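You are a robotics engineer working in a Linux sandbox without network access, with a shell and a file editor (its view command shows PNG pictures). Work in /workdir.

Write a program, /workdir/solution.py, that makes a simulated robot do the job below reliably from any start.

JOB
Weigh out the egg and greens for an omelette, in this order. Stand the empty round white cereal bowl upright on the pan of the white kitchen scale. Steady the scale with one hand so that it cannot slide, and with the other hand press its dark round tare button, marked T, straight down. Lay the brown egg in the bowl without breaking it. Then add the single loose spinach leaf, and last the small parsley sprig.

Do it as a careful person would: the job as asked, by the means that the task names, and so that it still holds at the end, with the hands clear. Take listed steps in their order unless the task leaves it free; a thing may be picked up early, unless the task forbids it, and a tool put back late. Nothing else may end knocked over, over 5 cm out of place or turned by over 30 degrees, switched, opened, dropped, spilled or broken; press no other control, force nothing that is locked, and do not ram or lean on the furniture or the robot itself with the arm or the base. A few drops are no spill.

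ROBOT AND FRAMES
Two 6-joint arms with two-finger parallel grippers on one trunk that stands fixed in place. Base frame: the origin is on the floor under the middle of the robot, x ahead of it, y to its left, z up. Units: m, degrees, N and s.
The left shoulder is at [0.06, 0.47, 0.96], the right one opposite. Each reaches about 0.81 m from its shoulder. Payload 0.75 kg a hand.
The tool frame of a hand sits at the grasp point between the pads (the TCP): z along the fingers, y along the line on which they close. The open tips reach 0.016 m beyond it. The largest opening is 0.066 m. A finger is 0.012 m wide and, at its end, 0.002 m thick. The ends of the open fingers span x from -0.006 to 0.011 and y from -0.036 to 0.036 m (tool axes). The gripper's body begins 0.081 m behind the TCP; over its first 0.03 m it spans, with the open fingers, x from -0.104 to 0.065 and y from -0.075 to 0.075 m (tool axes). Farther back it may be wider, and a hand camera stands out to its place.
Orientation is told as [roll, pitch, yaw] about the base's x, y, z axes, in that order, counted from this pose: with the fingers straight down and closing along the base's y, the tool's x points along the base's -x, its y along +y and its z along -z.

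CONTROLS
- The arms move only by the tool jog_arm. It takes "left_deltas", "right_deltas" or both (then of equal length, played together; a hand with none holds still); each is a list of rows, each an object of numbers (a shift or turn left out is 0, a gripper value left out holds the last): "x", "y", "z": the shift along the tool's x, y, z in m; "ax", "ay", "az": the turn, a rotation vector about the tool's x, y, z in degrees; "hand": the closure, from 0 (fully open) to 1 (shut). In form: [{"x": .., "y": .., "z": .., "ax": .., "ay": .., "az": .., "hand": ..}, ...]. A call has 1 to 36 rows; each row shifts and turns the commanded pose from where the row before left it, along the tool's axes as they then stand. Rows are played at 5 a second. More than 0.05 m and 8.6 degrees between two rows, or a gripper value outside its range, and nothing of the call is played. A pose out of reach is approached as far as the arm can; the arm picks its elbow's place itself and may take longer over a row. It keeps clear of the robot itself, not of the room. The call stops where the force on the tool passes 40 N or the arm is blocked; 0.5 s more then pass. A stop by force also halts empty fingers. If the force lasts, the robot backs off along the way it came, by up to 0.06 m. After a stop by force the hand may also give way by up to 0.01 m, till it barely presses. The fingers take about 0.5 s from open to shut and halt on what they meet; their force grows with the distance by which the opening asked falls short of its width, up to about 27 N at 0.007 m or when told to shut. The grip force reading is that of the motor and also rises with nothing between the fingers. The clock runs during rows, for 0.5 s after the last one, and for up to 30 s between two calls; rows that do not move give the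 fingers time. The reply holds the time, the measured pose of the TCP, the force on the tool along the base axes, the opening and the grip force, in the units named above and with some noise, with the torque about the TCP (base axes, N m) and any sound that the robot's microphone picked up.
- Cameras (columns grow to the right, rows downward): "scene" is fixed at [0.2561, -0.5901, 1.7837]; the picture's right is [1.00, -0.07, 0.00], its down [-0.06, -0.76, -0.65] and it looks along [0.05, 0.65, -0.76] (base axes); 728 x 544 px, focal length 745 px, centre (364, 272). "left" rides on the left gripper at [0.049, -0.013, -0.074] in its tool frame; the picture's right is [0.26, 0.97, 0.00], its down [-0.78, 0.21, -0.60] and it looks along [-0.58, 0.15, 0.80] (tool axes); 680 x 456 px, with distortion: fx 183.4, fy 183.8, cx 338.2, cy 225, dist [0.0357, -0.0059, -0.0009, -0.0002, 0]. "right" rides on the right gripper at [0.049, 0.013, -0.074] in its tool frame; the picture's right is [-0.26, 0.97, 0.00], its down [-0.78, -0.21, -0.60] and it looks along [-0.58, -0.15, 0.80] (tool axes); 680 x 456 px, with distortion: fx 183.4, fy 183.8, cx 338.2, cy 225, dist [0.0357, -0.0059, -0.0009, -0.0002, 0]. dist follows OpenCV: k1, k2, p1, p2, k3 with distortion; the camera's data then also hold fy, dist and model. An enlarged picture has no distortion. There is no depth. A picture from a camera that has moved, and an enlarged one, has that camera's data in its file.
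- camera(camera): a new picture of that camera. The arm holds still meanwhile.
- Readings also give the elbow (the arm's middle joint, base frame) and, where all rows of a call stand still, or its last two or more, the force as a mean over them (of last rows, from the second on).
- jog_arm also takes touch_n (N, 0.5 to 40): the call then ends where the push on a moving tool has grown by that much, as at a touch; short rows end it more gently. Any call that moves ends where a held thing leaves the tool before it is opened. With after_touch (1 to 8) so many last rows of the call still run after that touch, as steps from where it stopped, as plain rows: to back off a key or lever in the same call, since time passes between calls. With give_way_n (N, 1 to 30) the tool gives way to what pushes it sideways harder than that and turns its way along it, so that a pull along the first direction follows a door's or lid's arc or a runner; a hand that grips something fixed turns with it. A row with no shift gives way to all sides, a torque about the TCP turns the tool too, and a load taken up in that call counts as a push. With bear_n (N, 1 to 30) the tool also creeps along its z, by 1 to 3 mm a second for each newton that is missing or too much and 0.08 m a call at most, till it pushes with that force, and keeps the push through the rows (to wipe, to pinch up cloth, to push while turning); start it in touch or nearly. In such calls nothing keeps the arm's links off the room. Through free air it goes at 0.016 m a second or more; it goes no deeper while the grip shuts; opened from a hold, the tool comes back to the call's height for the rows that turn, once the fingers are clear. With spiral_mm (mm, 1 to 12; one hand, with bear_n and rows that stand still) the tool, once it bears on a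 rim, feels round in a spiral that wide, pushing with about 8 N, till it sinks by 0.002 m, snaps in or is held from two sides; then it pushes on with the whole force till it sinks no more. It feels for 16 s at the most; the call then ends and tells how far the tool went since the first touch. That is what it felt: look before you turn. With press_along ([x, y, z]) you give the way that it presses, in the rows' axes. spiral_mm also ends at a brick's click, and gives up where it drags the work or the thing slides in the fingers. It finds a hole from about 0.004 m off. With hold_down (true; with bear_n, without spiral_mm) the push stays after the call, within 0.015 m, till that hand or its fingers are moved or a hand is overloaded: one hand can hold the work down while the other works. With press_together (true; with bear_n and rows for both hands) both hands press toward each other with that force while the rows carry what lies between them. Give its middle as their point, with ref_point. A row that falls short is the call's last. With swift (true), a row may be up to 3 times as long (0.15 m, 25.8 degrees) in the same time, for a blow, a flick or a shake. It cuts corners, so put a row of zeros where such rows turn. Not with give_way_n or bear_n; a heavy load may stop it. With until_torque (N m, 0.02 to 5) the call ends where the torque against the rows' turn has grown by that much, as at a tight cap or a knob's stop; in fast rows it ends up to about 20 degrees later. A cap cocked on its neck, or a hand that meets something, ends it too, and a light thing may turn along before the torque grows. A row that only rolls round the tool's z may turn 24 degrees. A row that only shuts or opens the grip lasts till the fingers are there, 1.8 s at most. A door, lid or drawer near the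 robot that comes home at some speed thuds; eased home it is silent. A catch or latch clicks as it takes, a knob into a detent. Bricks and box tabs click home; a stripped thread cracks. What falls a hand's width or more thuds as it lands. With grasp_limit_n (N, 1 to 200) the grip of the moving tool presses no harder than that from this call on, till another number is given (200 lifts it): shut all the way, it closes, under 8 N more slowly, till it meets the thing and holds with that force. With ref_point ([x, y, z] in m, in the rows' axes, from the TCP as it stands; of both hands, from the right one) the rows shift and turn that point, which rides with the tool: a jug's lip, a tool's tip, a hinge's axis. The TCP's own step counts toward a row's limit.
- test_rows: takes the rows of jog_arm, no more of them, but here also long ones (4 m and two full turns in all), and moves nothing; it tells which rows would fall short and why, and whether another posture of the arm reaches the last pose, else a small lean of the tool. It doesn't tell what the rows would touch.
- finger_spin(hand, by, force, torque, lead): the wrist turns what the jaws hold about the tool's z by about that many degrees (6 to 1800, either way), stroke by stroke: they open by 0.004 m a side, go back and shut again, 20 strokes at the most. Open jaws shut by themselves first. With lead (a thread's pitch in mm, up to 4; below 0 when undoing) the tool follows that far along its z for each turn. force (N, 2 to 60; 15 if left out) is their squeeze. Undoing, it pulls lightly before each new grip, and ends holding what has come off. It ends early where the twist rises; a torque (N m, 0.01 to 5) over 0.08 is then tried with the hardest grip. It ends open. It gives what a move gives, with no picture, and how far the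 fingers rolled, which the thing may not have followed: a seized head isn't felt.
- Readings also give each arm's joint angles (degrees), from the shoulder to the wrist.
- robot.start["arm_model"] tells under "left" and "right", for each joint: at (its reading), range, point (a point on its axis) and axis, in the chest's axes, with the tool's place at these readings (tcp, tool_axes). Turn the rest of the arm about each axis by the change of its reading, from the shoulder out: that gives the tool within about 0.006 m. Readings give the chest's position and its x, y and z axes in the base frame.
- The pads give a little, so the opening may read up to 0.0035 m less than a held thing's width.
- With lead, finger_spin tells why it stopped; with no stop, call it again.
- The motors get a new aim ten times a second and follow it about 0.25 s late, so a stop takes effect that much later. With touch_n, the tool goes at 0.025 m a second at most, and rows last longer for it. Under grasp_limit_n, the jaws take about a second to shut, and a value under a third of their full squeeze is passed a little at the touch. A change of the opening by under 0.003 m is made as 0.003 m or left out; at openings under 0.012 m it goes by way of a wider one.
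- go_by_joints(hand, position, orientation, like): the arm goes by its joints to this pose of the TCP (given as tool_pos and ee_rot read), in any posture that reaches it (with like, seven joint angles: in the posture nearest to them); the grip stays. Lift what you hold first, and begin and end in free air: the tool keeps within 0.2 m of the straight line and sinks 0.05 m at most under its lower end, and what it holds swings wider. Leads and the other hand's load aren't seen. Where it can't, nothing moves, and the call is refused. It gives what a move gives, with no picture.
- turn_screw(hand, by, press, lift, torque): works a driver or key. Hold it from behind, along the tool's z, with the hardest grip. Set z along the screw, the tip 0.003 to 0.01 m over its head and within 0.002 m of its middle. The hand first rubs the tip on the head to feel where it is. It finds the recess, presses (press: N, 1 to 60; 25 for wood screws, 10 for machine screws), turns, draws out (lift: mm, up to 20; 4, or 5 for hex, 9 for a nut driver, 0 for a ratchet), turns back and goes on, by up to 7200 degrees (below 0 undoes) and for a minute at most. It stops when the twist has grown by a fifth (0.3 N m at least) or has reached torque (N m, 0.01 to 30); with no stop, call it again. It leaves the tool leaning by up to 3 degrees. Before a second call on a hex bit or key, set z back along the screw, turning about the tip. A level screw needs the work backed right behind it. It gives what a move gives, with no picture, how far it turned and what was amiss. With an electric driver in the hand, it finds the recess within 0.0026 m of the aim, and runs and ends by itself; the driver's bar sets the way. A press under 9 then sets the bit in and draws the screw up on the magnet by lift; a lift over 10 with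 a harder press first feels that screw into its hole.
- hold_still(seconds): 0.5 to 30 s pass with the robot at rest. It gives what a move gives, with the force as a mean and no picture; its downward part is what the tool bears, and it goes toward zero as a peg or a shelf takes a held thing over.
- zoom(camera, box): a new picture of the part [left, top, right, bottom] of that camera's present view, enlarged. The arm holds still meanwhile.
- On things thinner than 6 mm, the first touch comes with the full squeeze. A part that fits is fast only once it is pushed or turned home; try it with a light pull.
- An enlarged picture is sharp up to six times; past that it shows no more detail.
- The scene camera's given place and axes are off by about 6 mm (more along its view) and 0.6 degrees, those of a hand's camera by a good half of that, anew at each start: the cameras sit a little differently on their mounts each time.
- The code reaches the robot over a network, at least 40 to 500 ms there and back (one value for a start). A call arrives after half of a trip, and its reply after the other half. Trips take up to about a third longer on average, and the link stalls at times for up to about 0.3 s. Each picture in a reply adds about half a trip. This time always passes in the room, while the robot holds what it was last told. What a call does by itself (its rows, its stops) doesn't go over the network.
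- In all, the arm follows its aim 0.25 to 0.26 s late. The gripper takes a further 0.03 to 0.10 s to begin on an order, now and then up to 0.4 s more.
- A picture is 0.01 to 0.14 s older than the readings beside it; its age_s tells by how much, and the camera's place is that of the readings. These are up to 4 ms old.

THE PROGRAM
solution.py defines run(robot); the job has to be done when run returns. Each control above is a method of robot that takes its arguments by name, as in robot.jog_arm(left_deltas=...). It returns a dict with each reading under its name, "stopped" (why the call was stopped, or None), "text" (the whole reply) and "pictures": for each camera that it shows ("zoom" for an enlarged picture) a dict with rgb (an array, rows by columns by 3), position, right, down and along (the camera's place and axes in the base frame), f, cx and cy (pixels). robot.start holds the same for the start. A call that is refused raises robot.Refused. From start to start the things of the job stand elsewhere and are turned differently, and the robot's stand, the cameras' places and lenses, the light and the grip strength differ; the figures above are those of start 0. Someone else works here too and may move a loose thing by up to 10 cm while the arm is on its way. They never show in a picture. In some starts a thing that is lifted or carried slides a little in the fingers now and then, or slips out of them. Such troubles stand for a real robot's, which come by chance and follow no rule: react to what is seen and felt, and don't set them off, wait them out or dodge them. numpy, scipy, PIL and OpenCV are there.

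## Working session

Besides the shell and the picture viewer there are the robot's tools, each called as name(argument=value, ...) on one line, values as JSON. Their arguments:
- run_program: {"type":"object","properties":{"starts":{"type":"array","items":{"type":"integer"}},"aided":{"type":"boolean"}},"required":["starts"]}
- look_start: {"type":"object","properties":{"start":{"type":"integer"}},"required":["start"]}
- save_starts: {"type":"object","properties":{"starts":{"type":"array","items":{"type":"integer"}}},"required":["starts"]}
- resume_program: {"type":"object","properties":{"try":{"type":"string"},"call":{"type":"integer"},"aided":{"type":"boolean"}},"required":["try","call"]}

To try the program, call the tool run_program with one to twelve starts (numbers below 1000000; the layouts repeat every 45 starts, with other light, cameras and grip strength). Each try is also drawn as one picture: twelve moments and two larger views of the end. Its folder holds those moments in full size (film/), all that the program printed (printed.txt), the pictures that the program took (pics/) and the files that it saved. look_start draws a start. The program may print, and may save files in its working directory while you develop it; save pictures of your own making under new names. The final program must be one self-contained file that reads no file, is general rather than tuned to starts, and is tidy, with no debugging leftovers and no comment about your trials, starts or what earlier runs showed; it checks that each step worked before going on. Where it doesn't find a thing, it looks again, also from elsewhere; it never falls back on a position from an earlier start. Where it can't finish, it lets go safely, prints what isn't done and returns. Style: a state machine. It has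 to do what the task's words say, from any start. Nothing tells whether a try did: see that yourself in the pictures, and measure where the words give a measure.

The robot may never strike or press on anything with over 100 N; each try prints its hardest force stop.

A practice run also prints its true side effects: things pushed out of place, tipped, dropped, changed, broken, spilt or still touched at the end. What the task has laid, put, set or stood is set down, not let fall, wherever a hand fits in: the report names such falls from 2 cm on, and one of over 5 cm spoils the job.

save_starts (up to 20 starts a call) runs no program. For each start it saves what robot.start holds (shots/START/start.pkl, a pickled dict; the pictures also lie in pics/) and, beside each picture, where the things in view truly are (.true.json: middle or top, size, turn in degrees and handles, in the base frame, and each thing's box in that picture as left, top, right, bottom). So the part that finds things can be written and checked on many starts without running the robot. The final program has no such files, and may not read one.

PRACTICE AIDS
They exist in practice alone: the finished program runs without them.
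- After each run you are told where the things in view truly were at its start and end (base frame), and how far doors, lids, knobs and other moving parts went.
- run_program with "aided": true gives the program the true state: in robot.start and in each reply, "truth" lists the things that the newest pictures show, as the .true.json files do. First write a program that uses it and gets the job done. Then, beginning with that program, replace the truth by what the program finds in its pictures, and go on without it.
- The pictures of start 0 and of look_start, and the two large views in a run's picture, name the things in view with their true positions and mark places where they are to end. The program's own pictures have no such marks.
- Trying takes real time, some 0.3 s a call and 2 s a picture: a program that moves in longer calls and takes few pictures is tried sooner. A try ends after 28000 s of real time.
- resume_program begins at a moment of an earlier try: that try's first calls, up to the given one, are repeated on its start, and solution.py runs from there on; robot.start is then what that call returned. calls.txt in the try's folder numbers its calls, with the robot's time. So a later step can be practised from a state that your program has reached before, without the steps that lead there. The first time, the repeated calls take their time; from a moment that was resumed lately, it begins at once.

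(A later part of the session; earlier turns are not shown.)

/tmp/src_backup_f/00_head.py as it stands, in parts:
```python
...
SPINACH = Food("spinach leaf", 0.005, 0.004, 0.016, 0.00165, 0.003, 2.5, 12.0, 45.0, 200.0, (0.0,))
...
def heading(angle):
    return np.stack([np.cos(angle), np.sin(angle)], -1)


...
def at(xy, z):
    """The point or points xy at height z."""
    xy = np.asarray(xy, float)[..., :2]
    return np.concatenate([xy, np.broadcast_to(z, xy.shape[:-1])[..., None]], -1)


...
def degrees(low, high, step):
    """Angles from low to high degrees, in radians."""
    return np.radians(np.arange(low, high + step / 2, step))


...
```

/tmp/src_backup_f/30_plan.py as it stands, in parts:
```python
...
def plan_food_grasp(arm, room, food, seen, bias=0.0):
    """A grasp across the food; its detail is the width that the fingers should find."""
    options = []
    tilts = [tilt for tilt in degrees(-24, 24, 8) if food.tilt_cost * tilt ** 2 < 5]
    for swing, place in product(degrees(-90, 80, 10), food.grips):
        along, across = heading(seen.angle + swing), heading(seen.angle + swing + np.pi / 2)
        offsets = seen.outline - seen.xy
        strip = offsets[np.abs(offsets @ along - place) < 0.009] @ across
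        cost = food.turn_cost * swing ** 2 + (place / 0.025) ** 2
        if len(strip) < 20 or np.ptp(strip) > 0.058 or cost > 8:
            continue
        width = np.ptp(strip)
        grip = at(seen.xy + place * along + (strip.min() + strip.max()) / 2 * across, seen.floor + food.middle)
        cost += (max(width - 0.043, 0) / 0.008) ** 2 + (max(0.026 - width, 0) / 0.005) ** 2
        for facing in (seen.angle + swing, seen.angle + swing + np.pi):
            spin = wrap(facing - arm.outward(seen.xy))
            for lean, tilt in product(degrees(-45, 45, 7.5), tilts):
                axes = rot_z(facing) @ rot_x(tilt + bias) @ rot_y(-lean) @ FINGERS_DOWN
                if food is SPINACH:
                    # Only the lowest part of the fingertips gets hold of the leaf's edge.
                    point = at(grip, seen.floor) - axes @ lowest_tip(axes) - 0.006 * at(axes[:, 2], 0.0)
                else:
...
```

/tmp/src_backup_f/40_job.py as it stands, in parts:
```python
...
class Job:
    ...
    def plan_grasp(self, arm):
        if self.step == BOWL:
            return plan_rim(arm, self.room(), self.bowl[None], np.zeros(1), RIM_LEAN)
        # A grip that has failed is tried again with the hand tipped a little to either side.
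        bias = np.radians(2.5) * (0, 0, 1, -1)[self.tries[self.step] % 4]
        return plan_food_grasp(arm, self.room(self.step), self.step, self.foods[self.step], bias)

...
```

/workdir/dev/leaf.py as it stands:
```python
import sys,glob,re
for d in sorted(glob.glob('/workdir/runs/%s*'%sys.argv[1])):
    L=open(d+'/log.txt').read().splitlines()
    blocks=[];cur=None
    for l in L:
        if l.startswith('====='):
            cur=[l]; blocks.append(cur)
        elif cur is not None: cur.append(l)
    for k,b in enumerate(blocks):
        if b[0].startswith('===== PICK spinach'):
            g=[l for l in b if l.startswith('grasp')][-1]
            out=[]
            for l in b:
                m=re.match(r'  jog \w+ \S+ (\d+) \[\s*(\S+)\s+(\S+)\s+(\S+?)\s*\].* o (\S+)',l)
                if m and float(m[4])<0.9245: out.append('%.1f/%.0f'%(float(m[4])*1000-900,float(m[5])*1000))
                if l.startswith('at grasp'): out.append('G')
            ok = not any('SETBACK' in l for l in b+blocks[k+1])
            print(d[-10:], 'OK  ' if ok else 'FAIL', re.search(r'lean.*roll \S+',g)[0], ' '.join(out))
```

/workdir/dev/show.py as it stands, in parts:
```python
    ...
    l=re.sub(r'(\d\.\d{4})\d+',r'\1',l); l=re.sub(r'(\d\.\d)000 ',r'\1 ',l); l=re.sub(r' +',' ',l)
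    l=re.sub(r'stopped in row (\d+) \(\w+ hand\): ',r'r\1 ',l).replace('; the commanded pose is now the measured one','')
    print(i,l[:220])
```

```bash
cd /workdir && python3 - <<'E'
p='src/30_plan.py'; t=open(p).read()
old=t[t.index('    options = []\n    tilts'):t.index('        cost += (max(width - 0.043')]
new='''    options, middle = [], seen.xy
    if food is SPINACH:
        # The leaf's edges give the best hold a little toward its stalk.
        spread = (seen.outline - middle) @ heading(seen.angle)
        middle = middle + np.clip(spread.min() + spread.max(), -0.0045, 0.0045) * heading(seen.angle)
    offsets = seen.outline - middle
    tilts = [tilt for tilt in degrees(-24, 24, 8) if food.tilt_cost * tilt ** 2 < 5]
    for swing, place in product(degrees(-90, 80, 10), food.grips):
        along, across = heading(seen.angle + swing), heading(seen.angle + swing + np.pi / 2)
        strip = offsets[np.abs(offsets @ along - place) < 0.009] @ across
        cost = food.turn_cost * swing ** 2 + (place / 0.025) ** 2
        if len(strip) < 20 or np.ptp(strip) > 0.058 or cost > 8:
            continue
        width = np.ptp(strip)
        grip = at(middle + place * along + (strip.min() + strip.max()) / 2 * across, seen.floor + food.middle)
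'''
open(p,'w').write(t.replace(old,new))
p='src/40_job.py'; t=open(p).read()
assert 'np.radians(2.5) * (0, 0, 1, -1)' in t
open(p,'w').write(t.replace('np.radians(2.5) * (0, 0, 1, -1)','np.radians(1.5) * (0, 0, 1, -1)'))
E
diff -r /tmp/src_backup_f src; python3 build.py
```

```text
diff -r /tmp/src_backup_f/30_plan.py src/30_plan.py
199c199,204
<     options = []
---
>     options, middle = [], seen.xy
>     if food is SPINACH:
>         # The leaf's edges give the best hold a little toward its stalk.
>         spread = (seen.outline - middle) @ heading(seen.angle)
>         middle = middle + np.clip(spread.min() + spread.max(), -0.0045, 0.0045) * heading(seen.angle)
>     offsets = seen.outline - middle
203d207
<         offsets = seen.outline - seen.xy
209c213
<         grip = at(seen.xy + place * along + (strip.min() + strip.max()) / 2 * across, seen.floor + food.middle)
---
>         grip = at(middle + place * along + (strip.min() + strip.max()) / 2 * across, seen.floor + food.middle)
diff -r /tmp/src_backup_f/40_job.py src/40_job.py
321c321
<         bias = np.radians(2.5) * (0, 0, 1, -1)[self.tries[self.step] % 4]
---
>         bias = np.radians(1.5) * (0, 0, 1, -1)[self.tries[self.step] % 4]
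built 2042 lines
```

run_program(starts=[238,13,58,237,234,239,202,106], aided=true)

```text
start 238: the program ran to its end; ended at 290 s after 183 calls; force stops 0; side effects: none; picture: runs/048_start238/film.png
truly, at the start (base frame, m): cereal bowl middle [0.45, 0.202, 0.934], turned -7.0 degrees; kitchen scale pan top [0.471, -0.048, 0.918], turned 180.0 degrees; kitchen scale middle [0.471, -0.03, 0.909], turned 180.0 degrees; kitchen scale tare button middle [0.416, 0.056, 0.919], slid to -0.0 (shut 0.0, open 0.002); egg middle [0.299, -0.203, 0.919], turned -22.0 degrees; spinach leaf middle [0.318, -0.077, 0.904], turned -102.0 degrees; parsley sprig middle [0.296, 0.261, 0.921], turned 171.0 degrees; top right island drawer middle [0.477, 0.07, 0.779], slid to 0.0 (shut 0.0, open 0.475)
truly, at the end (base frame, m): cereal bowl middle [0.468, -0.053, 0.952], turned -21.0 degrees; kitchen scale pan top [0.471, -0.049, 0.918], turned 180.0 degrees; kitchen scale middle [0.471, -0.031, 0.909], turned 180.0 degrees; kitchen scale tare button middle [0.417, 0.055, 0.919], slid to -0.0 (shut 0.0, open 0.002); egg middle [0.477, -0.043, 0.945], turned -47.0 degrees; spinach leaf middle [0.449, -0.05, 0.945], turned -73.0 degrees; parsley sprig middle [0.493, -0.102, 0.967], turned -50.0 degrees; square dinner plate middle [0.659, 0.503, 0.914], turned -83.0 degrees
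truly, parts that move: kitchen scale tare button slides from 0 (shut) to 2 (open) mm: -0 at the start, -0 to 2 on the way, -0 at the end; top right island drawer slides from 0 (shut) to 475 (open) mm: 0 at the start, 0 to 0 on the way, 0 at the end; dial turns from 0 (shut) to 355 (open) degrees: 0 at the start, 0 to 0 on the way, 0 at the end; second right island drawer slides from 0 (shut) to 475 (open) mm: 0 at the start, 0 to 0 on the way, 0 at the end; third right island drawer slides from 0 (shut) to 475 (open) mm: 0 at the start, 0 to 0 on the way, 0 at the end
While adding the spinach leaf: the right arm was stopped in row 4 (right hand): the held thing left the tool.
All done.

start 13: the program ran to its end; ended at 380 s after 265 calls; force stops 0; side effects: none; picture: runs/048_start13/film.png
truly, at the start (base frame, m): cereal bowl middle [0.45, 0.202, 0.934], turned -7.0 degrees; kitchen scale pan top [0.471, -0.048, 0.918], turned 180.0 degrees; kitchen scale middle [0.471, -0.03, 0.909], turned 180.0 degrees; kitchen scale tare button middle [0.416, 0.056, 0.919], slid to -0.0 (shut 0.0, open 0.002); egg middle [0.299, -0.203, 0.919], turned -22.0 degrees; spinach leaf middle [0.318, -0.077, 0.904], turned -102.0 degrees; parsley sprig middle [0.296, 0.261, 0.921], turned 171.0 degrees; top right island drawer middle [0.477, 0.07, 0.779], slid to 0.0 (shut 0.0, open 0.475)
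truly, at the end (base frame, m): cereal bowl middle [0.48, -0.055, 0.952], turned -22.0 degrees; kitchen scale pan top [0.471, -0.048, 0.918], turned -180.0 degrees; kitchen scale middle [0.471, -0.03, 0.909], turned -180.0 degrees; kitchen scale tare button middle [0.416, 0.056, 0.919], slid to -0.0 (shut 0.0, open 0.002); egg middle [0.493, -0.044, 0.945], turned -48.0 degrees; spinach leaf middle [0.458, -0.052, 0.945], turned -55.0 degrees; parsley sprig middle [0.476, -0.062, 0.965], turned 93.0 degrees; square dinner plate middle [0.659, 0.503, 0.914], turned -83.0 degrees
truly, parts that move: kitchen scale tare button slides from 0 (shut) to 2 (open) mm: -0 at the start, -0 to 2 on the way, -0 at the end; top right island drawer slides from 0 (shut) to 475 (open) mm: 0 at the start, 0 to 0 on the way, 0 at the end; dial turns from 0 (shut) to 355 (open) degrees: 0 at the start, 0 to 0 on the way, 0 at the end; second right island drawer slides from 0 (shut) to 475 (open) mm: 0 at the start, 0 to 0 on the way, 0 at the end; third right island drawer slides from 0 (shut) to 475 (open) mm: 0 at the start, 0 to 0 on the way, 0 at the end
While adding the spinach leaf: the right arm was stopped in row 3 (right hand): the held thing left the tool.
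While adding the spinach leaf: the right arm was stopped in row 4 (right hand): the held thing left the tool.
While adding the spinach leaf: the right arm was stopped in row 4 (right hand): the held thing left the tool.
While adding the spinach leaf: the right arm was stopped in row 4 (right hand): the held thing left the tool.
All done.

start 58: the program ran to its end; ended at 342 s after 198 calls; force stops 0; side effects: none; picture: runs/048_start58/film.png
truly, at the start (base frame, m): cereal bowl middle [0.45, 0.202, 0.934], turned -7.0 degrees; kitchen scale pan top [0.471, -0.048, 0.918], turned 180.0 degrees; kitchen scale middle [0.471, -0.03, 0.909], turned 180.0 degrees; kitchen scale tare button middle [0.416, 0.056, 0.919], slid to -0.0 (shut 0.0, open 0.002); egg middle [0.299, -0.203, 0.919], turned -22.0 degrees; spinach leaf middle [0.318, -0.078, 0.904], turned -102.0 degrees; parsley sprig middle [0.296, 0.261, 0.921], turned 171.0 degrees
truly, at the end (base frame, m): cereal bowl middle [0.499, -0.061, 0.952], turned -5.0 degrees; kitchen scale pan top [0.471, -0.048, 0.918], turned -180.0 degrees; kitchen scale middle [0.471, -0.03, 0.909], turned -180.0 degrees; kitchen scale tare button middle [0.416, 0.056, 0.919], slid to -0.0 (shut 0.0, open 0.002); egg middle [0.506, -0.048, 0.945], turned -31.0 degrees; spinach leaf middle [0.478, -0.068, 0.944], turned -68.0 degrees; parsley sprig middle [0.541, -0.076, 0.972], turned -11.0 degrees; square dinner plate middle [0.659, 0.502, 0.914], turned -83.0 degrees
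truly, parts that move: kitchen scale tare button slides from 0 (shut) to 2 (open) mm: -0 at the start, -0 to 2 on the way, -0 at the end; top right island drawer slides from 0 (shut) to 475 (open) mm: 0 at the start, 0 to 0 on the way, 0 at the end; dial turns from 0 (shut) to 355 (open) degrees: 0 at the start, 0 to 0 on the way, 0 at the end; second right island drawer slides from 0 (shut) to 475 (open) mm: 0 at the start, 0 to 0 on the way, 0 at the end
While adding the parsley sprig: the right arm was stopped in row 9 (right hand): the held thing left the tool.
While adding the parsley sprig: the right arm was stopped in row 31 (right hand): the held thing left the tool.
All done.

start 237: the program ran to its end; ended at 431 s after 224 calls; force stops 0; side effects: none; picture: runs/048_start237/film.png
truly, at the start (base frame, m): cereal bowl middle [0.426, 0.329, 0.934], turned 23.0 degrees; kitchen scale pan top [0.564, 0.067, 0.918], turned -91.0 degrees; kitchen scale middle [0.546, 0.067, 0.909], turned -91.0 degrees; kitchen scale tare button middle [0.459, 0.013, 0.919], slid to -0.0 (shut 0.0, open 0.002); egg middle [0.504, -0.144, 0.919], turned -146.0 degrees; spinach leaf middle [0.361, -0.159, 0.904], turned 55.0 degrees; parsley sprig middle [0.37, 0.102, 0.921], turned -112.0 degrees
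truly, at the end (base frame, m): cereal bowl middle [0.566, 0.069, 0.952], turned 7.0 degrees; kitchen scale pan top [0.564, 0.067, 0.918], turned -91.0 degrees; kitchen scale middle [0.546, 0.067, 0.909], turned -91.0 degrees; kitchen scale tare button middle [0.46, 0.013, 0.919], slid to -0.0 (shut 0.0, open 0.002); egg middle [0.579, 0.058, 0.945], turned -142.0 degrees; spinach leaf middle [0.546, 0.06, 0.945], turned 98.0 degrees; parsley sprig middle [0.542, 0.068, 0.971], turned -133.0 degrees
truly, parts that move: kitchen scale tare button slides from 0 (shut) to 2 (open) mm: -0 at the start, -0 to 2 on the way, -0 at the end; top right island drawer slides from 0 (shut) to 475 (open) mm: 0 at the start, 0 to 0 on the way, 0 at the end; dial turns from 0 (shut) to 355 (open) degrees: 0 at the start, 0 to 0 on the way, 0 at the end; second right island drawer slides from 0 (shut) to 475 (open) mm: 0 at the start, 0 to 0 on the way, 0 at the end
All done.

start 234: the program ran to its end; ended at 324 s after 185 calls; force stops 0; side effects: none; picture: runs/048_start234/film.png
truly, at the start (base frame, m): cereal bowl middle [0.394, 0.254, 0.934], turned -56.0 degrees; kitchen scale pan top [0.518, -0.06, 0.918], turned -90.0 degrees; kitchen scale middle [0.5, -0.06, 0.909], turned -90.0 degrees; kitchen scale tare button middle [0.414, -0.115, 0.919], slid to -0.0 (shut 0.0, open 0.002); egg middle [0.469, -0.254, 0.919], turned -112.0 degrees; spinach leaf middle [0.479, -0.221, 0.904], turned 105.0 degrees; parsley sprig middle [0.324, 0.065, 0.921], turned 107.0 degrees
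truly, at the end (base frame, m): cereal bowl middle [0.515, -0.064, 0.952], turned -69.0 degrees; kitchen scale pan top [0.518, -0.06, 0.918], turned -90.0 degrees; kitchen scale middle [0.5, -0.06, 0.909], turned -90.0 degrees; kitchen scale tare button middle [0.414, -0.115, 0.919], slid to -0.0 (shut 0.0, open 0.002); egg middle [0.528, -0.047, 0.946], turned 151.0 degrees; spinach leaf middle [0.504, -0.069, 0.948], turned 51.0 degrees; parsley sprig middle [0.493, -0.06, 0.96], turned -121.0 degrees; china garlic spoon middle [0.635, 0.595, 0.916], turned -59.0 degrees
truly, parts that move: kitchen scale tare button slides from 0 (shut) to 2 (open) mm: -0 at the start, -0 to 2 on the way, -0 at the end; top right island drawer slides from 0 (shut) to 475 (open) mm: 0 at the start, 0 to 0 on the way, 0 at the end; second right island drawer slides from 0 (shut) to 475 (open) mm: 0 at the start, 0 to 0 on the way, 0 at the end; dial turns from 0 (shut) to 355 (open) degrees: 0 at the start, 0 to 0 on the way, 0 at the end
All done.

start 239: the program ran to its end; ended at 235 s after 156 calls; force stops 0; side effects: none; picture: runs/048_start239/film.png
truly, at the start (base frame, m): cereal bowl middle [0.357, 0.302, 0.934], turned -149.0 degrees; kitchen scale pan top [0.476, 0.008, 0.918], turned -90.0 degrees; kitchen scale middle [0.458, 0.008, 0.909], turned -90.0 degrees; kitchen scale tare button middle [0.372, -0.048, 0.919], slid to -0.0 (shut 0.0, open 0.002); egg middle [0.401, -0.177, 0.919], turned -111.0 degrees; spinach leaf middle [0.427, -0.144, 0.904], turned 70.0 degrees; parsley sprig middle [0.297, 0.131, 0.921], turned -89.0 degrees; top right island drawer middle [0.477, 0.02, 0.779], slid to 0.0 (shut 0.0, open 0.475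)
truly, at the end (base frame, m): cereal bowl middle [0.477, -0.005, 0.952], turned -166.0 degrees; kitchen scale pan top [0.476, 0.008, 0.918], turned -90.0 degrees; kitchen scale middle [0.458, 0.008, 0.909], turned -90.0 degrees; kitchen scale tare button middle [0.372, -0.048, 0.919], slid to -0.0 (shut 0.0, open 0.002); egg middle [0.483, 0.0, 0.945], turned -77.0 degrees; spinach leaf middle [0.449, -0.017, 0.954], turned 51.0 degrees; parsley sprig middle [0.454, 0.002, 0.975], turned -144.0 degrees; square dinner plate middle [0.659, 0.452, 0.914], turned -83.0 degrees; china salt spoon middle [0.636, 0.669, 0.916], turned -57.0 degrees
truly, parts that move: kitchen scale tare button slides from 0 (shut) to 2 (open) mm: -0 at the start, -0 to 2 on the way, -0 at the end; top right island drawer slides from 0 (shut) to 475 (open) mm: 0 at the start, 0 to 0 on the way, 0 at the end; second right island drawer slides from 0 (shut) to 475 (open) mm: 0 at the start, 0 to 0 on the way, 0 at the end; dial turns from 0 (shut) to 355 (open) degrees: 0 at the start, 0 to 0 on the way, 0 at the end
All done.

start 202: the program ran to its end; ended at 263 s after 162 calls; force stops 0; side effects: none; picture: runs/048_start202/film.png
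truly, at the start (base frame, m): cereal bowl middle [0.399, 0.29, 0.934], turned 19.0 degrees; kitchen scale pan top [0.512, -0.042, 0.918], turned -83.0 degrees; kitchen scale middle [0.494, -0.044, 0.909], turned -83.0 degrees; kitchen scale tare button middle [0.415, -0.109, 0.919], slid to -0.0 (shut 0.0, open 0.002); egg middle [0.42, -0.207, 0.919], turned -132.0 degrees; spinach leaf middle [0.298, -0.116, 0.904], turned 63.0 degrees; parsley sprig middle [0.284, 0.008, 0.921], turned -4.0 degrees; top right island drawer middle [0.477, -0.03, 0.779], slid to 0.0 (shut 0.0, open 0.475)
truly, at the end (base frame, m): cereal bowl middle [0.503, -0.05, 0.952], turned -17.0 degrees; kitchen scale pan top [0.512, -0.042, 0.918], turned -83.0 degrees; kitchen scale middle [0.494, -0.044, 0.909], turned -83.0 degrees; kitchen scale tare button middle [0.415, -0.109, 0.919], slid to -0.0 (shut 0.0, open 0.002); egg middle [0.512, -0.044, 0.945], turned -60.0 degrees; spinach leaf middle [0.482, -0.049, 0.943], turned 77.0 degrees; parsley sprig middle [0.493, -0.061, 0.974], turned -43.0 degrees; china garlic spoon middle [0.585, 0.595, 0.916], turned -59.0 degrees; square dinner plate middle [0.659, 0.403, 0.914], turned -83.0 degrees; china salt spoon middle [0.635, 0.619, 0.916], turned -57.0 degrees
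truly, parts that move: kitchen scale tare button slides from 0 (shut) to 2 (open) mm: -0 at the start, -0 to 2 on the way, -0 at the end; top right island drawer slides from 0 (shut) to 475 (open) mm: 0 at the start, 0 to 0 on the way, 0 at the end; dial turns from 0 (shut) to 355 (open) degrees: 0 at the start, 0 to 0 on the way, 0 at the end; second right island drawer slides from 0 (shut) to 475 (open) mm: 0 at the start, 0 to 0 on the way, 0 at the end
All done.

start 106: the program ran to its end; ended at 355 s after 217 calls; force stops 0; side effects: none; picture: runs/048_start106/film.png
truly, at the start (base frame, m): cereal bowl middle [0.478, 0.307, 0.934], turned 89.0 degrees; kitchen scale pan top [0.502, 0.057, 0.918], turned 162.0 degrees; kitchen scale middle [0.508, 0.074, 0.909], turned 162.0 degrees; kitchen scale tare button middle [0.482, 0.173, 0.919], slid to -0.0 (shut 0.0, open 0.002); egg middle [0.542, -0.167, 0.919], turned 112.0 degrees; spinach leaf middle [0.331, -0.203, 0.904], turned -81.0 degrees; parsley sprig middle [0.318, 0.173, 0.921], turned 75.0 degrees
truly, at the end (base frame, m): cereal bowl middle [0.505, 0.054, 0.952], turned 68.0 degrees; kitchen scale pan top [0.503, 0.057, 0.918], turned 162.0 degrees; kitchen scale middle [0.508, 0.074, 0.909], turned 162.0 degrees; kitchen scale tare button middle [0.482, 0.173, 0.919], slid to -0.0 (shut 0.0, open 0.002); egg middle [0.518, 0.04, 0.945], turned 57.0 degrees; spinach leaf middle [0.49, 0.056, 0.949], turned -48.0 degrees; parsley sprig middle [0.52, 0.06, 0.976], turned -175.0 degrees
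truly, parts that move: kitchen scale tare button slides from 0 (shut) to 2 (open) mm: -0 at the start, -0 to 2 on the way, -0 at the end; top right island drawer slides from 0 (shut) to 475 (open) mm: 0 at the start, 0 to 0 on the way, 0 at the end; dial turns from 0 (shut) to 355 (open) degrees: 0 at the start, 0 to 0 on the way, 0 at the end; second right island drawer slides from 0 (shut) to 475 (open) mm: 0 at the start, 0 to 0 on the way, 0 at the end
All done.
```

```bash
cd /workdir && python3 dev/leaf.py 048 | cut -c1-150; python3 dev/fin.py 048; grep -h MOVED runs/048_*/log.txt | grep -o "MOVED.*" | cut -c1-120 | head -40
```

```text
8_start106 OK   lean 0 L 0.408 roll -46 20.7/64 16.8/64 16.8/64 16.6/63 G 16.8/64 17.0/40 17.0/39 17.0/39 17.1/39 17.2/39
8_start106 OK   lean 0 L 0.554 roll 33 24.2/62 18.9/62 18.8/63 18.9/63 G 18.8/62 18.8/52 18.8/42 18.9/40 18.9/40 18.8/40 18.7/40 19.8/40
48_start13 FAIL lean 0 L 0.490 roll -2 21.3/63 17.5/63 17.4/63 17.3/63 G 17.4/63 18.4/40
48_start13 FAIL lean 0 L 0.490 roll -0 20.0/63 17.4/63 17.3/63 G 17.4/63 18.1/39
48_start13 FAIL lean 2 L 0.490 roll -1 24.1/62 18.1/62 18.1/62 17.9/62 G 18.1/62 18.3/38 18.4/39
48_start13 FAIL lean 2 L 0.489 roll -3 20.6/62 18.1/62 18.0/62 18.0/62 G 18.1/62 18.2/39 18.2/39 18.7/39
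48_start13 OK   lean 0 L 0.490 roll 3 24.3/63 19.9/63 17.5/63 17.5/63 17.4/63 G 17.5/63 17.4/40 17.5/40 17.5/40 17.5/40 17.9/40 18.4/40
8_start202 OK   lean 0 L 0.458 roll -11 22.7/63 17.3/63 15.8/63 15.7/63 15.6/63 G 15.5/63 15.5/40 15.5/40 15.5/40 15.7/40 15.9/40 16.4/40
8_start234 OK   lean 0 L 0.502 roll -72 20.5/62 17.2/62 17.2/62 17.2/62 G 17.1/61 17.6/40 17.7/40 17.8/40
8_start237 OK   lean 0 L 0.454 roll -6 22.6/62 18.6/62 15.7/62 15.7/62 15.7/62 15.7/62 G 15.7/62 15.8/39 15.8/39 15.8/39 15.9/39 15.7/39 15.9/39 15.9/
8_start237 OK   lean 8 L 0.557 roll 5 20.0/63 19.4/63 17.8/63 17.7/62 17.7/62 G 17.8/63 17.7/39 17.8/39 18.9/39
8_start238 FAIL lean 8 L 0.487 roll -3 21.8/66 18.0/66 17.3/66 17.2/66 G 17.4/66 17.7/40 17.9/40
8_start238 OK   lean 8 L 0.488 roll -0 18.8/62 17.2/62 17.2/62 17.1/62 G 17.2/62 17.2/41 17.3/39 17.2/39 17.2/39 17.3/39 17.3/39 17.3/39 17.5/39 17.7/
8_start239 OK   lean 0 L 0.510 roll -24 22.6/62 19.1/62 16.0/62 15.1/62 15.0/62 G 15.0/62 15.4/39 15.4/39 15.5/39
48_start58 OK   lean 8 L 0.477 roll -3 24.0/66 18.5/66 17.9/66 17.8/66 G 18.0/66 18.0/40 18.0/40 18.0/40 18.2/40 18.5/40
48_start106 egg r18 | leaf c 9.8 z50 r14 t 51 | pars grasp  0 goal l c 9.9 lean 24 L0.548 z75 -> z76 r13 t 48
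048_start13 egg r17 | leaf c 6.2 z44 r20 t 50 | pars grasp  0 goal r c 8.0 lean 12 L0.566 z76 -> z65 r 8 t 46
48_start202 egg r12 | leaf c 9.5 z44 r19 t 60 | pars grasp  0 goal r c 8.0 lean 24 L0.555 z73 -> z74 r13 t 33
48_start234 egg r21 | leaf c 8.6 z48 r12 t 50 | pars grasp 11 goal r c 9.9 lean 24 L0.563 z80 -> z60 r22 t 57
48_start237 egg r15 | leaf c 9.4 z46 r20 t 65 | pars grasp  0 goal l c 8.7 lean 30 L0.551 z74 -> z71 r24 t 31
48_start238 egg r13 | leaf c 6.7 z45 r19 t 58 | pars grasp  0 goal l c13.5 lean 42 L0.574 z86 -> z67 r55 t150
48_start239 egg r 8 | leaf c10.4 z53 r16 t 38 | pars grasp  0 goal l c11.0 lean 30 L0.533 z77 -> z75 r24 t 38
048_start58 egg r14 | leaf c 6.6 z44 r20 t 56 | pars grasp  2 goal r c 5.4 lean 24 L0.569 z67 -> z72 r74 t 44
[0.96    0.9665  0.9715  0.97425 0.9753  0.976  ]
MOVED cereal bowl [0.508, 0.053, 0.955]->[0.505, 0.054, 0.952] MOVED spinach leaf [0.497, 0.06, 0.95]->[0.49, 0.057, 0.9
MOVED spinach leaf [0.462, -0.046, 0.944]->[0.458, -0.052, 0.945]
MOVED cereal bowl [0.399, 0.29, 0.934]->[0.392, 0.339, 0.934]
MOVED cereal bowl [0.392, 0.339, 0.934]->[0.388, 0.366, 0.934]
MOVED spinach leaf [0.467, -0.018, 0.953]->[0.464, -0.024, 0.954]
MOVED spinach leaf [0.464, -0.024, 0.954]->[0.45, -0.017, 0.956]
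MOVED parsley sprig [0.292, 0.0, 0.949]->[0.255, 0.028, 0.893]
MOVED cereal bowl [0.467, -0.057, 0.954]->[0.499, -0.061, 0.952] MOVED egg [0.479, -0.049, 0.945]->[0.506, -0.048, 0.945
MOVED spinach leaf [0.479, -0.064, 0.944]->[0.478, -0.068, 0.944]
```

```bash
cd /workdir && awk '/===== LOOK spinach/{f=1} /===== LOOK parsley/{f=0} f' runs/048_start13/log.txt | grep -v "^     miss" | cut -c1-200 | head -32; echo ......; awk '/===== LOOK parsley/{f=1} f' runs/048_start58/log.txt | grep -v "^     miss" | cut -c1-260 | sed 's/the commanded pose is now the measured one//'
```

```text
===== LOOK spinach leaf
  jog right 150.8000 6 [ 0.32   -0.0689  1.059 ] L 0.567 F 28 -12.2000 o 0.0659   | [0.318, -0.077, 0.904] tilt 10
  look right v020
scale (Scale(xy=array([ 0.4616, -0.0344]), angle=np.float64(1.5688250280235534)), np.float32(0.26190478))
food spinach leaf (array([ 0.3062, -0.0843]), 72, np.float64(0.055), np.float64(0.041), True, 0.9)
===== PICK spinach leaf
grasp right cost 7.3 lean 0 L 0.490 roll -3 at [ 0.3091 -0.078   0.917 ] open 0.063 0.04124315657720108
  jog right 154.3000 4 [ 0.3099 -0.0766  0.992 ] L 0.499 F 22 3.6000 o 0.0659   | [0.318, -0.077, 0.904] tilt 10
  look right v021
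food spinach leaf (array([ 0.3052, -0.0845]), 71, np.float64(0.057), np.float64(0.041), True, 0.9)
grasp right cost 0.4 lean 0 L 0.490 roll -2 at [ 0.3082 -0.0782  0.917 ] open 0.063 0.04110213879985364
  jog right 155.8000 3 [ 0.3081 -0.0763  0.9619] L 0.494 F 7 6.3000 o 0.0629   | [0.318, -0.077, 0.904] tilt 10
  look right v022
food spinach leaf (array([ 0.3048, -0.0844]), 71, np.float64(0.057), np.float64(0.041), True, 0.9)
still there [-0.3809  0.0525  0.    ]
  jog right 157.2000 3 [ 0.3092 -0.0765  0.9514] L 0.497 F 18 -3.8000 o 0.0629   | [0.318, -0.077, 0.904] tilt 10
  jog right 158.4000 3 [ 0.309  -0.0764  0.9383] L 0.496 F 8 6.8000 o 0.0629   | [0.318, -0.077, 0.904] tilt 10
  jog right 159.6000 3 [ 0.308  -0.0773  0.925 ] L 0.495 F 4 4.1000 o 0.0629   | [0.318, -0.077, 0.904] tilt 10
  jog right 160.5000 1 [ 0.3077 -0.0775  0.9213] L 0.495 F 4 4.3000 o 0.0629   | [0.318, -0.077, 0.904] tilt 10
  jog right 161.3000 1 [ 0.3074 -0.078   0.9175] L 0.495 F 6 4.2000 o 0.0629   | [0.318, -0.077, 0.904] tilt 10
  jog right 162.1000 1 [ 0.3075 -0.078   0.9174] L 0.495 F 10 9.9000 o 0.0629   | [0.318, -0.077, 0.904] tilt 10
  jog right 162.9000 1 [ 0.3076 -0.0781  0.9173] L 0.495 F 13 10.6000 o 0.0626   | [0.318, -0.077, 0.904] tilt 10
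at grasp [-0.6081  0.1739  0.3267]
  jog right 163.7000 1 [ 0.3076 -0.0781  0.9174] L 0.495 F 12 5.2000 o 0.0627   | [0.318, -0.077, 0.904] tilt 10
  jog right 166.4000 1 [ 0.3084 -0.0789  0.9184] L 0.495 F 11 3.3000 o 0.0402   | [0.319, -0.078, 0.904] tilt 10
  jog right 168.3000 6 [ 0.3093 -0.0773  0.9363] L 0.495 F 6 2.0000 o 0.0178  STOP stopped in row 3 (right hand): the held thing left the tool; the commanded pose is now the measured one | [0.32, -0.0
SETBACK the right arm was stopped in row 3 (right hand): the held thing left the tool
===== RECOVER spinach leaf
  jog right 169.6000 3 [ 0.3095 -0.0768  0.9543] L 0.495 F 13 -3.6000 o 0.0000   | [0.32, -0.079, 0.904] tilt 10
  jog right 170.3000 1 [ 0.3095 -0.0768  0.9545] L 0.495 F 13 -3.8000 o 0.0000   | [0.32, -0.079, 0.904] tilt 10
  jog right 171.6000 2 [ 0.3099 -0.0765  0.956 ] L 0.495 F 20 1.7000 o 0.0200   | [0.32, -0.079, 0.904] tilt 10
  jog right 173.4000 6 [ 0.3074 -0.0795  1.0082] L 0.495 F 8 -6.3000 o 0.0200   | [0.32, -0.079, 0.904] tilt 10
......
===== LOOK parsley sprig
  jog right 213.8000 16 [ 0.3181 -0.476   1.1525] L 0.469 F 15 8.6000 o 0.0660   | [0.296, 0.261, 0.921] tilt 21
  jog left 216.7000 11 [0.3539 0.2452 1.048 ] L 0.474 F 16 -6.1000 o 0.0658   | [0.296, 0.261, 0.921] tilt 21
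  look left v025
scale (Scale(xy=array([ 0.4789, -0.0338]), angle=np.float64(1.5631026875121135)), np.float32(0.0))
food parsley sprig (array([0.3282, 0.2602]), 71, np.float64(0.072), np.float64(0.034), True, 0.9)
===== PICK parsley sprig
grasp left cost 13.4 lean 0 L 0.381 roll 72 at [0.3312 0.2565 0.922 ] open 0.057 0.03482526970826
  jog left 222.0000 12 [0.3302 0.2571 0.9971] L 0.384 F 15 4.7000 o 0.0658   | [0.296, 0.261, 0.921] tilt 21
  look left v026
food parsley sprig (array([0.3266, 0.2644]), 71, np.float64(0.071), np.float64(0.033), True, 0.9)
grasp left cost 0.1 lean 0 L 0.378 roll 72 at [0.3299 0.2606 0.922 ] open 0.060 0.037538370883461424
  jog left 224.1000 3 [0.3317 0.2605 0.9684] L 0.380 F 8 7.5000 o 0.0598   | [0.296, 0.261, 0.921] tilt 21
  look left v027
food parsley sprig (array([0.3266, 0.2642]), 71, np.float64(0.071), np.float64(0.033), True, 0.9)
still there [-0.0299 -0.2423  0.    ]
  jog left 225.8000 3 [0.3315 0.2598 0.9539] L 0.382 F 15 -4.2000 o 0.0598   | [0.296, 0.261, 0.921] tilt 21
  jog left 227.2000 3 [0.3312 0.2593 0.9434] L 0.381 F 7 7.1000 o 0.0598   | [0.296, 0.261, 0.921] tilt 21
  jog left 228.6000 3 [0.3304 0.2598 0.9309] L 0.381 F 4 2.7000 o 0.0598   | [0.296, 0.261, 0.921] tilt 21
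  jog left 229.9000 3 [0.3313 0.2627 0.9216] L 0.381 F 7 0.2000 o 0.0598   | [0.296, 0.261, 0.921] tilt 21
at grasp [ 1.3514  2.0433 -0.4215]
  jog left 232.7000 2 [0.3309 0.2634 0.9206] L 0.381 F 5 4.1000 o 0.0350   | [0.297, 0.261, 0.921] tilt 21
  jog left 233.6000 1 [0.331  0.2634 0.9206] L 0.381 F 4 3.1000 o 0.0348   | [0.297, 0.261, 0.921] tilt 21
  jog left 235.6000 6 [0.3328 0.2622 0.9561] L 0.381 F 9 -5.3000 o 0.0348   | [0.299, 0.26, 0.955] tilt 15
===== PLACE parsley sprig
goal left cost 13.3 lean 0 L 0.562 roll 49 at [0.3234 0.0012 0.922 ] open 0.060 RELAY
  jog left 241.1000 17 [ 0.3243 -0.0034  0.9584] L 0.565 F 30 -6.8000 o 0.0348   | [0.29, -0.005, 0.956] tilt 16
  look scene v028
scale (Scale(xy=array([ 0.4789, -0.0336]), angle=np.float64(1.5636981691298726)), np.float32(0.7284719))
  jog left 243.2000 3 [0.3238 0.0014 0.9433] L 0.562 F 7 6.8000 o 0.0348   | [0.289, 0.0, 0.941] tilt 18
  jog left 244.5000 3 [0.3238 0.0008 0.9302] L 0.562 F 24 -3.3000 o 0.0348   | [0.289, 0.0, 0.929] tilt 19
  jog left 245.4000 1 [0.324  0.001  0.9258] L 0.562 F 29 -5.8000 o 0.0348   | [0.29, 0.0, 0.924] tilt 20
  jog left 246.4000 1 [0.3238 0.0006 0.9225] L 0.563 F 29 -4.8000 o 0.0348   | [0.29, -0.001, 0.921] tilt 20
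  jog left 247.3000 1 [0.3238 0.0006 0.9225] L 0.563 F 17 0.7000 o 0.0348   | [0.29, -0.001, 0.921] tilt 20
landed 0.0005 [ 0.4888 -0.6699  0.4525]
  jog left 248.7000 2 [0.3238 0.0004 0.9201] L 0.563 F 16 0.1000 o 0.0598   | [0.29, -0.001, 0.921] tilt 21
  jog left 250.0000 3 [0.3239 0.0003 0.9268] L 0.563 F 8 -6.9000 o 0.0598   | [0.29, -0.001, 0.921] tilt 21
  jog left 251.2000 2 [0.3237 0.0006 0.9373] L 0.563 F 9 -8.8000 o 0.0598   | [0.29, -0.001, 0.921] tilt 21
  jog left 252.6000 2 [0.3239 0.0004 0.9396] L 0.563 F 12 -4.6000 o 0.0658   | [0.29, -0.001, 0.921] tilt 21
  jog left 254.6000 6 [0.3231 0.001  0.999 ] L 0.563 F 19 1.5000 o 0.0658   | [0.29, -0.001, 0.921] tilt 21
===== LOOK parsley sprig
  jog left 256.9000 8 [0.3152 0.0161 1.0555] L 0.562 F 18 2.0000 o 0.0658   | [0.29, -0.001, 0.921] tilt 21
  look left v029
scale (Scale(xy=array([ 0.4784, -0.0333]), angle=np.float64(1.5655600499930469)), np.float32(0.7007847))
food parsley sprig (array([ 0.3193, -0.0011]), 71, np.float64(0.072), np.float64(0.034), True, 0.9)
===== PICK parsley sprig
grasp right cost 9.2 lean 0 L 0.563 roll -7 at [ 0.3248 -0.0003  0.922 ] open 0.061 0.0393233982050616
  jog left 265.1000 20 [0.3282 0.4803 1.1471] L 0.466 F 15 8.1000 o 0.0658   | [0.29, -0.001, 0.921] tilt 21
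  jog right 270.1000 21 [ 0.3256 -0.0021  0.9816] L 0.559 F 24 -5.0000 o 0.0660   | [0.29, -0.001, 0.921] tilt 21
  look right v030
food parsley sprig (array([ 0.3187, -0.0031]), 69, np.float64(0.071), np.float64(0.035), True, 0.9)
grasp right cost 0.0 lean 0 L 0.561 roll -5 at [ 0.3223 -0.0018  0.922 ] open 0.057 0.03457613171378457
  jog right 272.1000 3 [ 0.3223 -0.001   0.9657] L 0.558 F 3 3.0000 o 0.0572   | [0.29, -0.001, 0.921] tilt 21
  look right v031
food parsley sprig (array([ 0.3182, -0.0029]), 69, np.float64(0.071), np.float64(0.035), True, 0.9)
still there [-0.4514  0.1689  0.    ]
  jog right 273.8000 3 [0.3217 0.0002 0.9558] L 0.559 F 24 -5.6000 o 0.0572   | [0.29, -0.001, 0.921] tilt 21
  jog right 275.2000 3 [ 0.3251 -0.0024  0.9423] L 0.558 F 8 6.0000 o 0.0572   | [0.29, -0.001, 0.921] tilt 21
  jog right 276.5000 3 [ 0.3223 -0.0011  0.9318] L 0.558 F 12 -0.1000 o 0.0572   | [0.29, -0.001, 0.921] tilt 21
  jog right 278.0000 3 [ 0.3219 -0.0014  0.9223] L 0.559 F 26 -3.3000 o 0.0572   | [0.29, -0.001, 0.921] tilt 21
at grasp [-0.3894  0.334   0.2939]
  jog right 280.9000 2 [ 0.3226 -0.0006  0.9224] L 0.561 F 4 3.8000 o 0.0304   | [0.292, -0.002, 0.921] tilt 20
  jog right 281.9000 1 [ 0.3227 -0.0006  0.9224] L 0.561 F 4 3.5000 o 0.0304   | [0.292, -0.002, 0.921] tilt 20
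  jog right 283.8000 6 [0.3234 0.0008 0.9514] L 0.560 F 14 -4.4000 o 0.0304   | [0.292, 0.0, 0.949] tilt 21
===== PLACE parsley sprig
goal right cost 8.5 lean 6 L 0.578 roll 152 at [ 0.4658 -0.0868  0.9738] open 0.040 1443
  jog right 287.7000 41 [ 0.3469 -0.0124  0.9949] L 0.561 F 3 -1.0000 o 0.0121  STOP stopped in row 9 (right hand): the held thing left the tool;  | [0.255, 0.028, 0.893] tilt 114 MOVED parsley sprig [0.292, 0.0, 0.949
SETBACK the right arm was stopped in row 9 (right hand): the held thing left the tool
===== RECOVER parsley sprig
  jog right 289.0000 3 [ 0.3466 -0.0138  1.008 ] L 0.561 F 8 -5.1000 o 0.0002   | [0.255, 0.028, 0.893] tilt 114
  jog right 290.2000 2 [ 0.346  -0.0149  1.0139] L 0.562 F 7 -6.7000 o 0.0002   | [0.255, 0.028, 0.893] tilt 114
  jog right 291.1000 1 [ 0.346  -0.0148  1.0148] L 0.562 F 8 -4.1000 o 0.0002   | [0.255, 0.028, 0.893] tilt 114
  jog right 292.5000 2 [ 0.3464 -0.0141  1.0173] L 0.562 F 23 4.1000 o 0.0202   | [0.255, 0.028, 0.893] tilt 114
===== NEXT parsley sprig
===== LOOK parsley sprig
  jog right 294.2000 4 [ 0.3299 -0.0243  1.0515] L 0.559 F 18 0.8000 o 0.0658   | [0.255, 0.028, 0.893] tilt 114
  look right v032
scale (Scale(xy=array([ 0.4786, -0.0323]), angle=np.float64(1.565527105336553)), np.float32(0.4047619))
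bowl [(np.float64(0.09782577242170061), array([ 0.4603, -0.0591,  0.918 ]))]
food parsley sprig (array([0.2739, 0.0301]), 152, np.float64(0.073), np.float64(0.034), True, 0.9)
===== PICK parsley sprig
grasp right cost 6.9 lean 2 L 0.565 roll 88 at [0.2772 0.032  0.922 ] open 0.059 0.03651429462751149
  jog right 300.6000 13 [0.279  0.0345 1.0053] L 0.566 F 28 -8.3000 o 0.0658   | [0.255, 0.028, 0.893] tilt 114
  look right v033
food parsley sprig (array([0.2715, 0.0353]), 157, np.float64(0.073), np.float64(0.034), True, 0.9)
grasp right cost 0.3 lean 2 L 0.566 roll 83 at [0.2738 0.0342 0.922 ] open 0.054 0.0322660764501026
  jog right 302.9000 4 [0.2741 0.0339 0.9678] L 0.564 F 10 0.0000 o 0.0559   | [0.255, 0.028, 0.893] tilt 114
  look right v034
food parsley sprig (array([0.2719, 0.0352]), 156, np.float64(0.072), np.float64(0.034), True, 0.9)
still there [ 0.4223 -0.1177  0.    ]
  jog right 304.7000 3 [0.2742 0.0355 0.9535] L 0.564 F 16 -1.9000 o 0.0559   | [0.255, 0.028, 0.893] tilt 114
  jog right 306.1000 3 [0.2731 0.0349 0.9415] L 0.565 F 27 -5.0000 o 0.0559   | [0.255, 0.028, 0.893] tilt 114
  jog right 307.4000 3 [0.2757 0.0354 0.934 ] L 0.565 F 8 6.3000 o 0.0559   | [0.255, 0.028, 0.893] tilt 114
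  jog right 308.7000 3 [0.273  0.0331 0.9195] L 0.563 F 8 1.4000 o 0.0559   | [0.255, 0.028, 0.893] tilt 114
at grasp [-0.7109 -1.0619 -2.5372]
  jog right 312.3000 2 [0.2724 0.033  0.9167] L 0.564 F 10 0.5000 o 0.0253   | [0.258, 0.028, 0.894] tilt 114
  jog right 313.2000 1 [0.2724 0.033  0.9167] L 0.564 F 9 0.1000 o 0.0253   | [0.258, 0.028, 0.894] tilt 114
  jog right 315.2000 6 [0.273  0.0339 0.9505] L 0.564 F 23 1.0000 o 0.0253   | [0.259, 0.03, 0.927] tilt 110
===== PLACE parsley sprig
goal right cost 6.8 lean 18 L 0.555 roll 3 at [ 0.4698 -0.0649  0.9767] open 0.035 563
  jog right 319.9000 16 [ 0.4631 -0.0712  1.0618] L 0.549 F 28 8.1000 o 0.0253   | [0.465, -0.071, 1.037] tilt 110 MOVED cereal bowl [0.467, -0.057, 0.954]->[0.499, -0.061, 0.952] MOVED egg [0.479, -0.049, 0.945]->[0.506, -0.048, 0.945] MOVED spinach leaf [0.4
  look right v035
bowl [(np.float64(0.9189204950442259), array([ 0.5058, -0.065 ,  0.918 ]))]
  look scene v036
scale (Scale(xy=array([ 0.4808, -0.0335]), angle=np.float64(1.5731452770909158)), np.float32(0.75))
goal right cost 5.4 lean 24 L 0.569 roll -149 at [ 0.5303 -0.0697  0.9668] open 0.035 2324
  jog right 328.7000 35 [ 0.5192 -0.0736  1.0532] L 0.564 F 7 3.2000 o 0.0121  STOP stopped in row 31 (right hand): the held thing left the tool;  | [0.541, -0.076, 0.972] tilt 44 MOVED spinach leaf [0.479, -0.064, 0.9
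SETBACK the right arm was stopped in row 31 (right hand): the held thing left the tool
===== RECOVER parsley sprig
  jog right 330.1000 3 [ 0.5165 -0.0749  1.0696] L 0.564 F 26 5.6000 o 0.0011   | [0.541, -0.076, 0.972] tilt 44
  jog right 331.0000 1 [ 0.5165 -0.0751  1.0699] L 0.564 F 25 5.9000 o 0.0011   | [0.541, -0.076, 0.972] tilt 44
  jog right 332.4000 2 [ 0.5158 -0.0757  1.0706] L 0.563 F 19 4.1000 o 0.0209   | [0.541, -0.076, 0.972] tilt 44
===== NEXT parsley sprig
===== LOOK parsley sprig
  jog right 337.3000 21 [ 0.4895 -0.1026  1.0648] L 0.562 F 10 -2.2000 o 0.0660   | [0.541, -0.076, 0.972] tilt 44
  look right v037
scale (Scale(xy=array([ 0.478 , -0.0347]), angle=np.float64(1.5709452294777253)), np.float32(0.14250703))
bowl [(np.float64(0.7842733793169538), array([ 0.5056, -0.0645,  0.918 ]))]
food parsley sprig (array([ 0.5226, -0.0774]), 61, np.float64(0.081), np.float64(0.032), True, np.float64(0.9500000000000001))
===== NEXT parsley sprig
===== LEAVE parsley sprig
  jog right 342.1000 17 [ 0.3182 -0.4733  1.1505] L 0.466 F 15 8.7000 o 0.0660   | [0.541, -0.076, 0.972] tilt 44
```

```bash
cd /workdir; ls; wc -l src/*.py; md5sum /tmp/final_a.py; diff -r src /tmp/src_backup_f
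```

```text
build.py
dev
log.txt
pics
runs
shots
solution.py
src
start0
  151 src/00_head.py
   46 src/05_dev.py
  489 src/10_vision.py
  322 src/20_arm.py
  440 src/30_plan.py
  598 src/40_job.py
 2046 total
535cf3fd30f4ae0206dd64b80a220f1c  /tmp/final_a.py
diff -r src/30_plan.py /tmp/src_backup_f/30_plan.py
199,204c199
<     options, middle = [], seen.xy
<     if food is SPINACH:
<         # The leaf's edges give the best hold a little toward its stalk.
<         spread = (seen.outline - middle) @ heading(seen.angle)
<         middle = middle + np.clip(spread.min() + spread.max(), -0.0045, 0.0045) * heading(seen.angle)
<     offsets = seen.outline - middle
---
>     options = []
207a203
>         offsets = seen.outline - seen.xy
213c209
<         grip = at(middle + place * along + (strip.min() + strip.max()) / 2 * across, seen.floor + food.middle)
---
>         grip = at(seen.xy + place * along + (strip.min() + strip.max()) / 2 * across, seen.floor + food.middle)
diff -r src/40_job.py /tmp/src_backup_f/40_job.py
321c321
<         bias = np.radians(1.5) * (0, 0, 1, -1)[self.tries[self.step] % 4]
---
>         bias = np.radians(2.5) * (0, 0, 1, -1)[self.tries[self.step] % 4]
```

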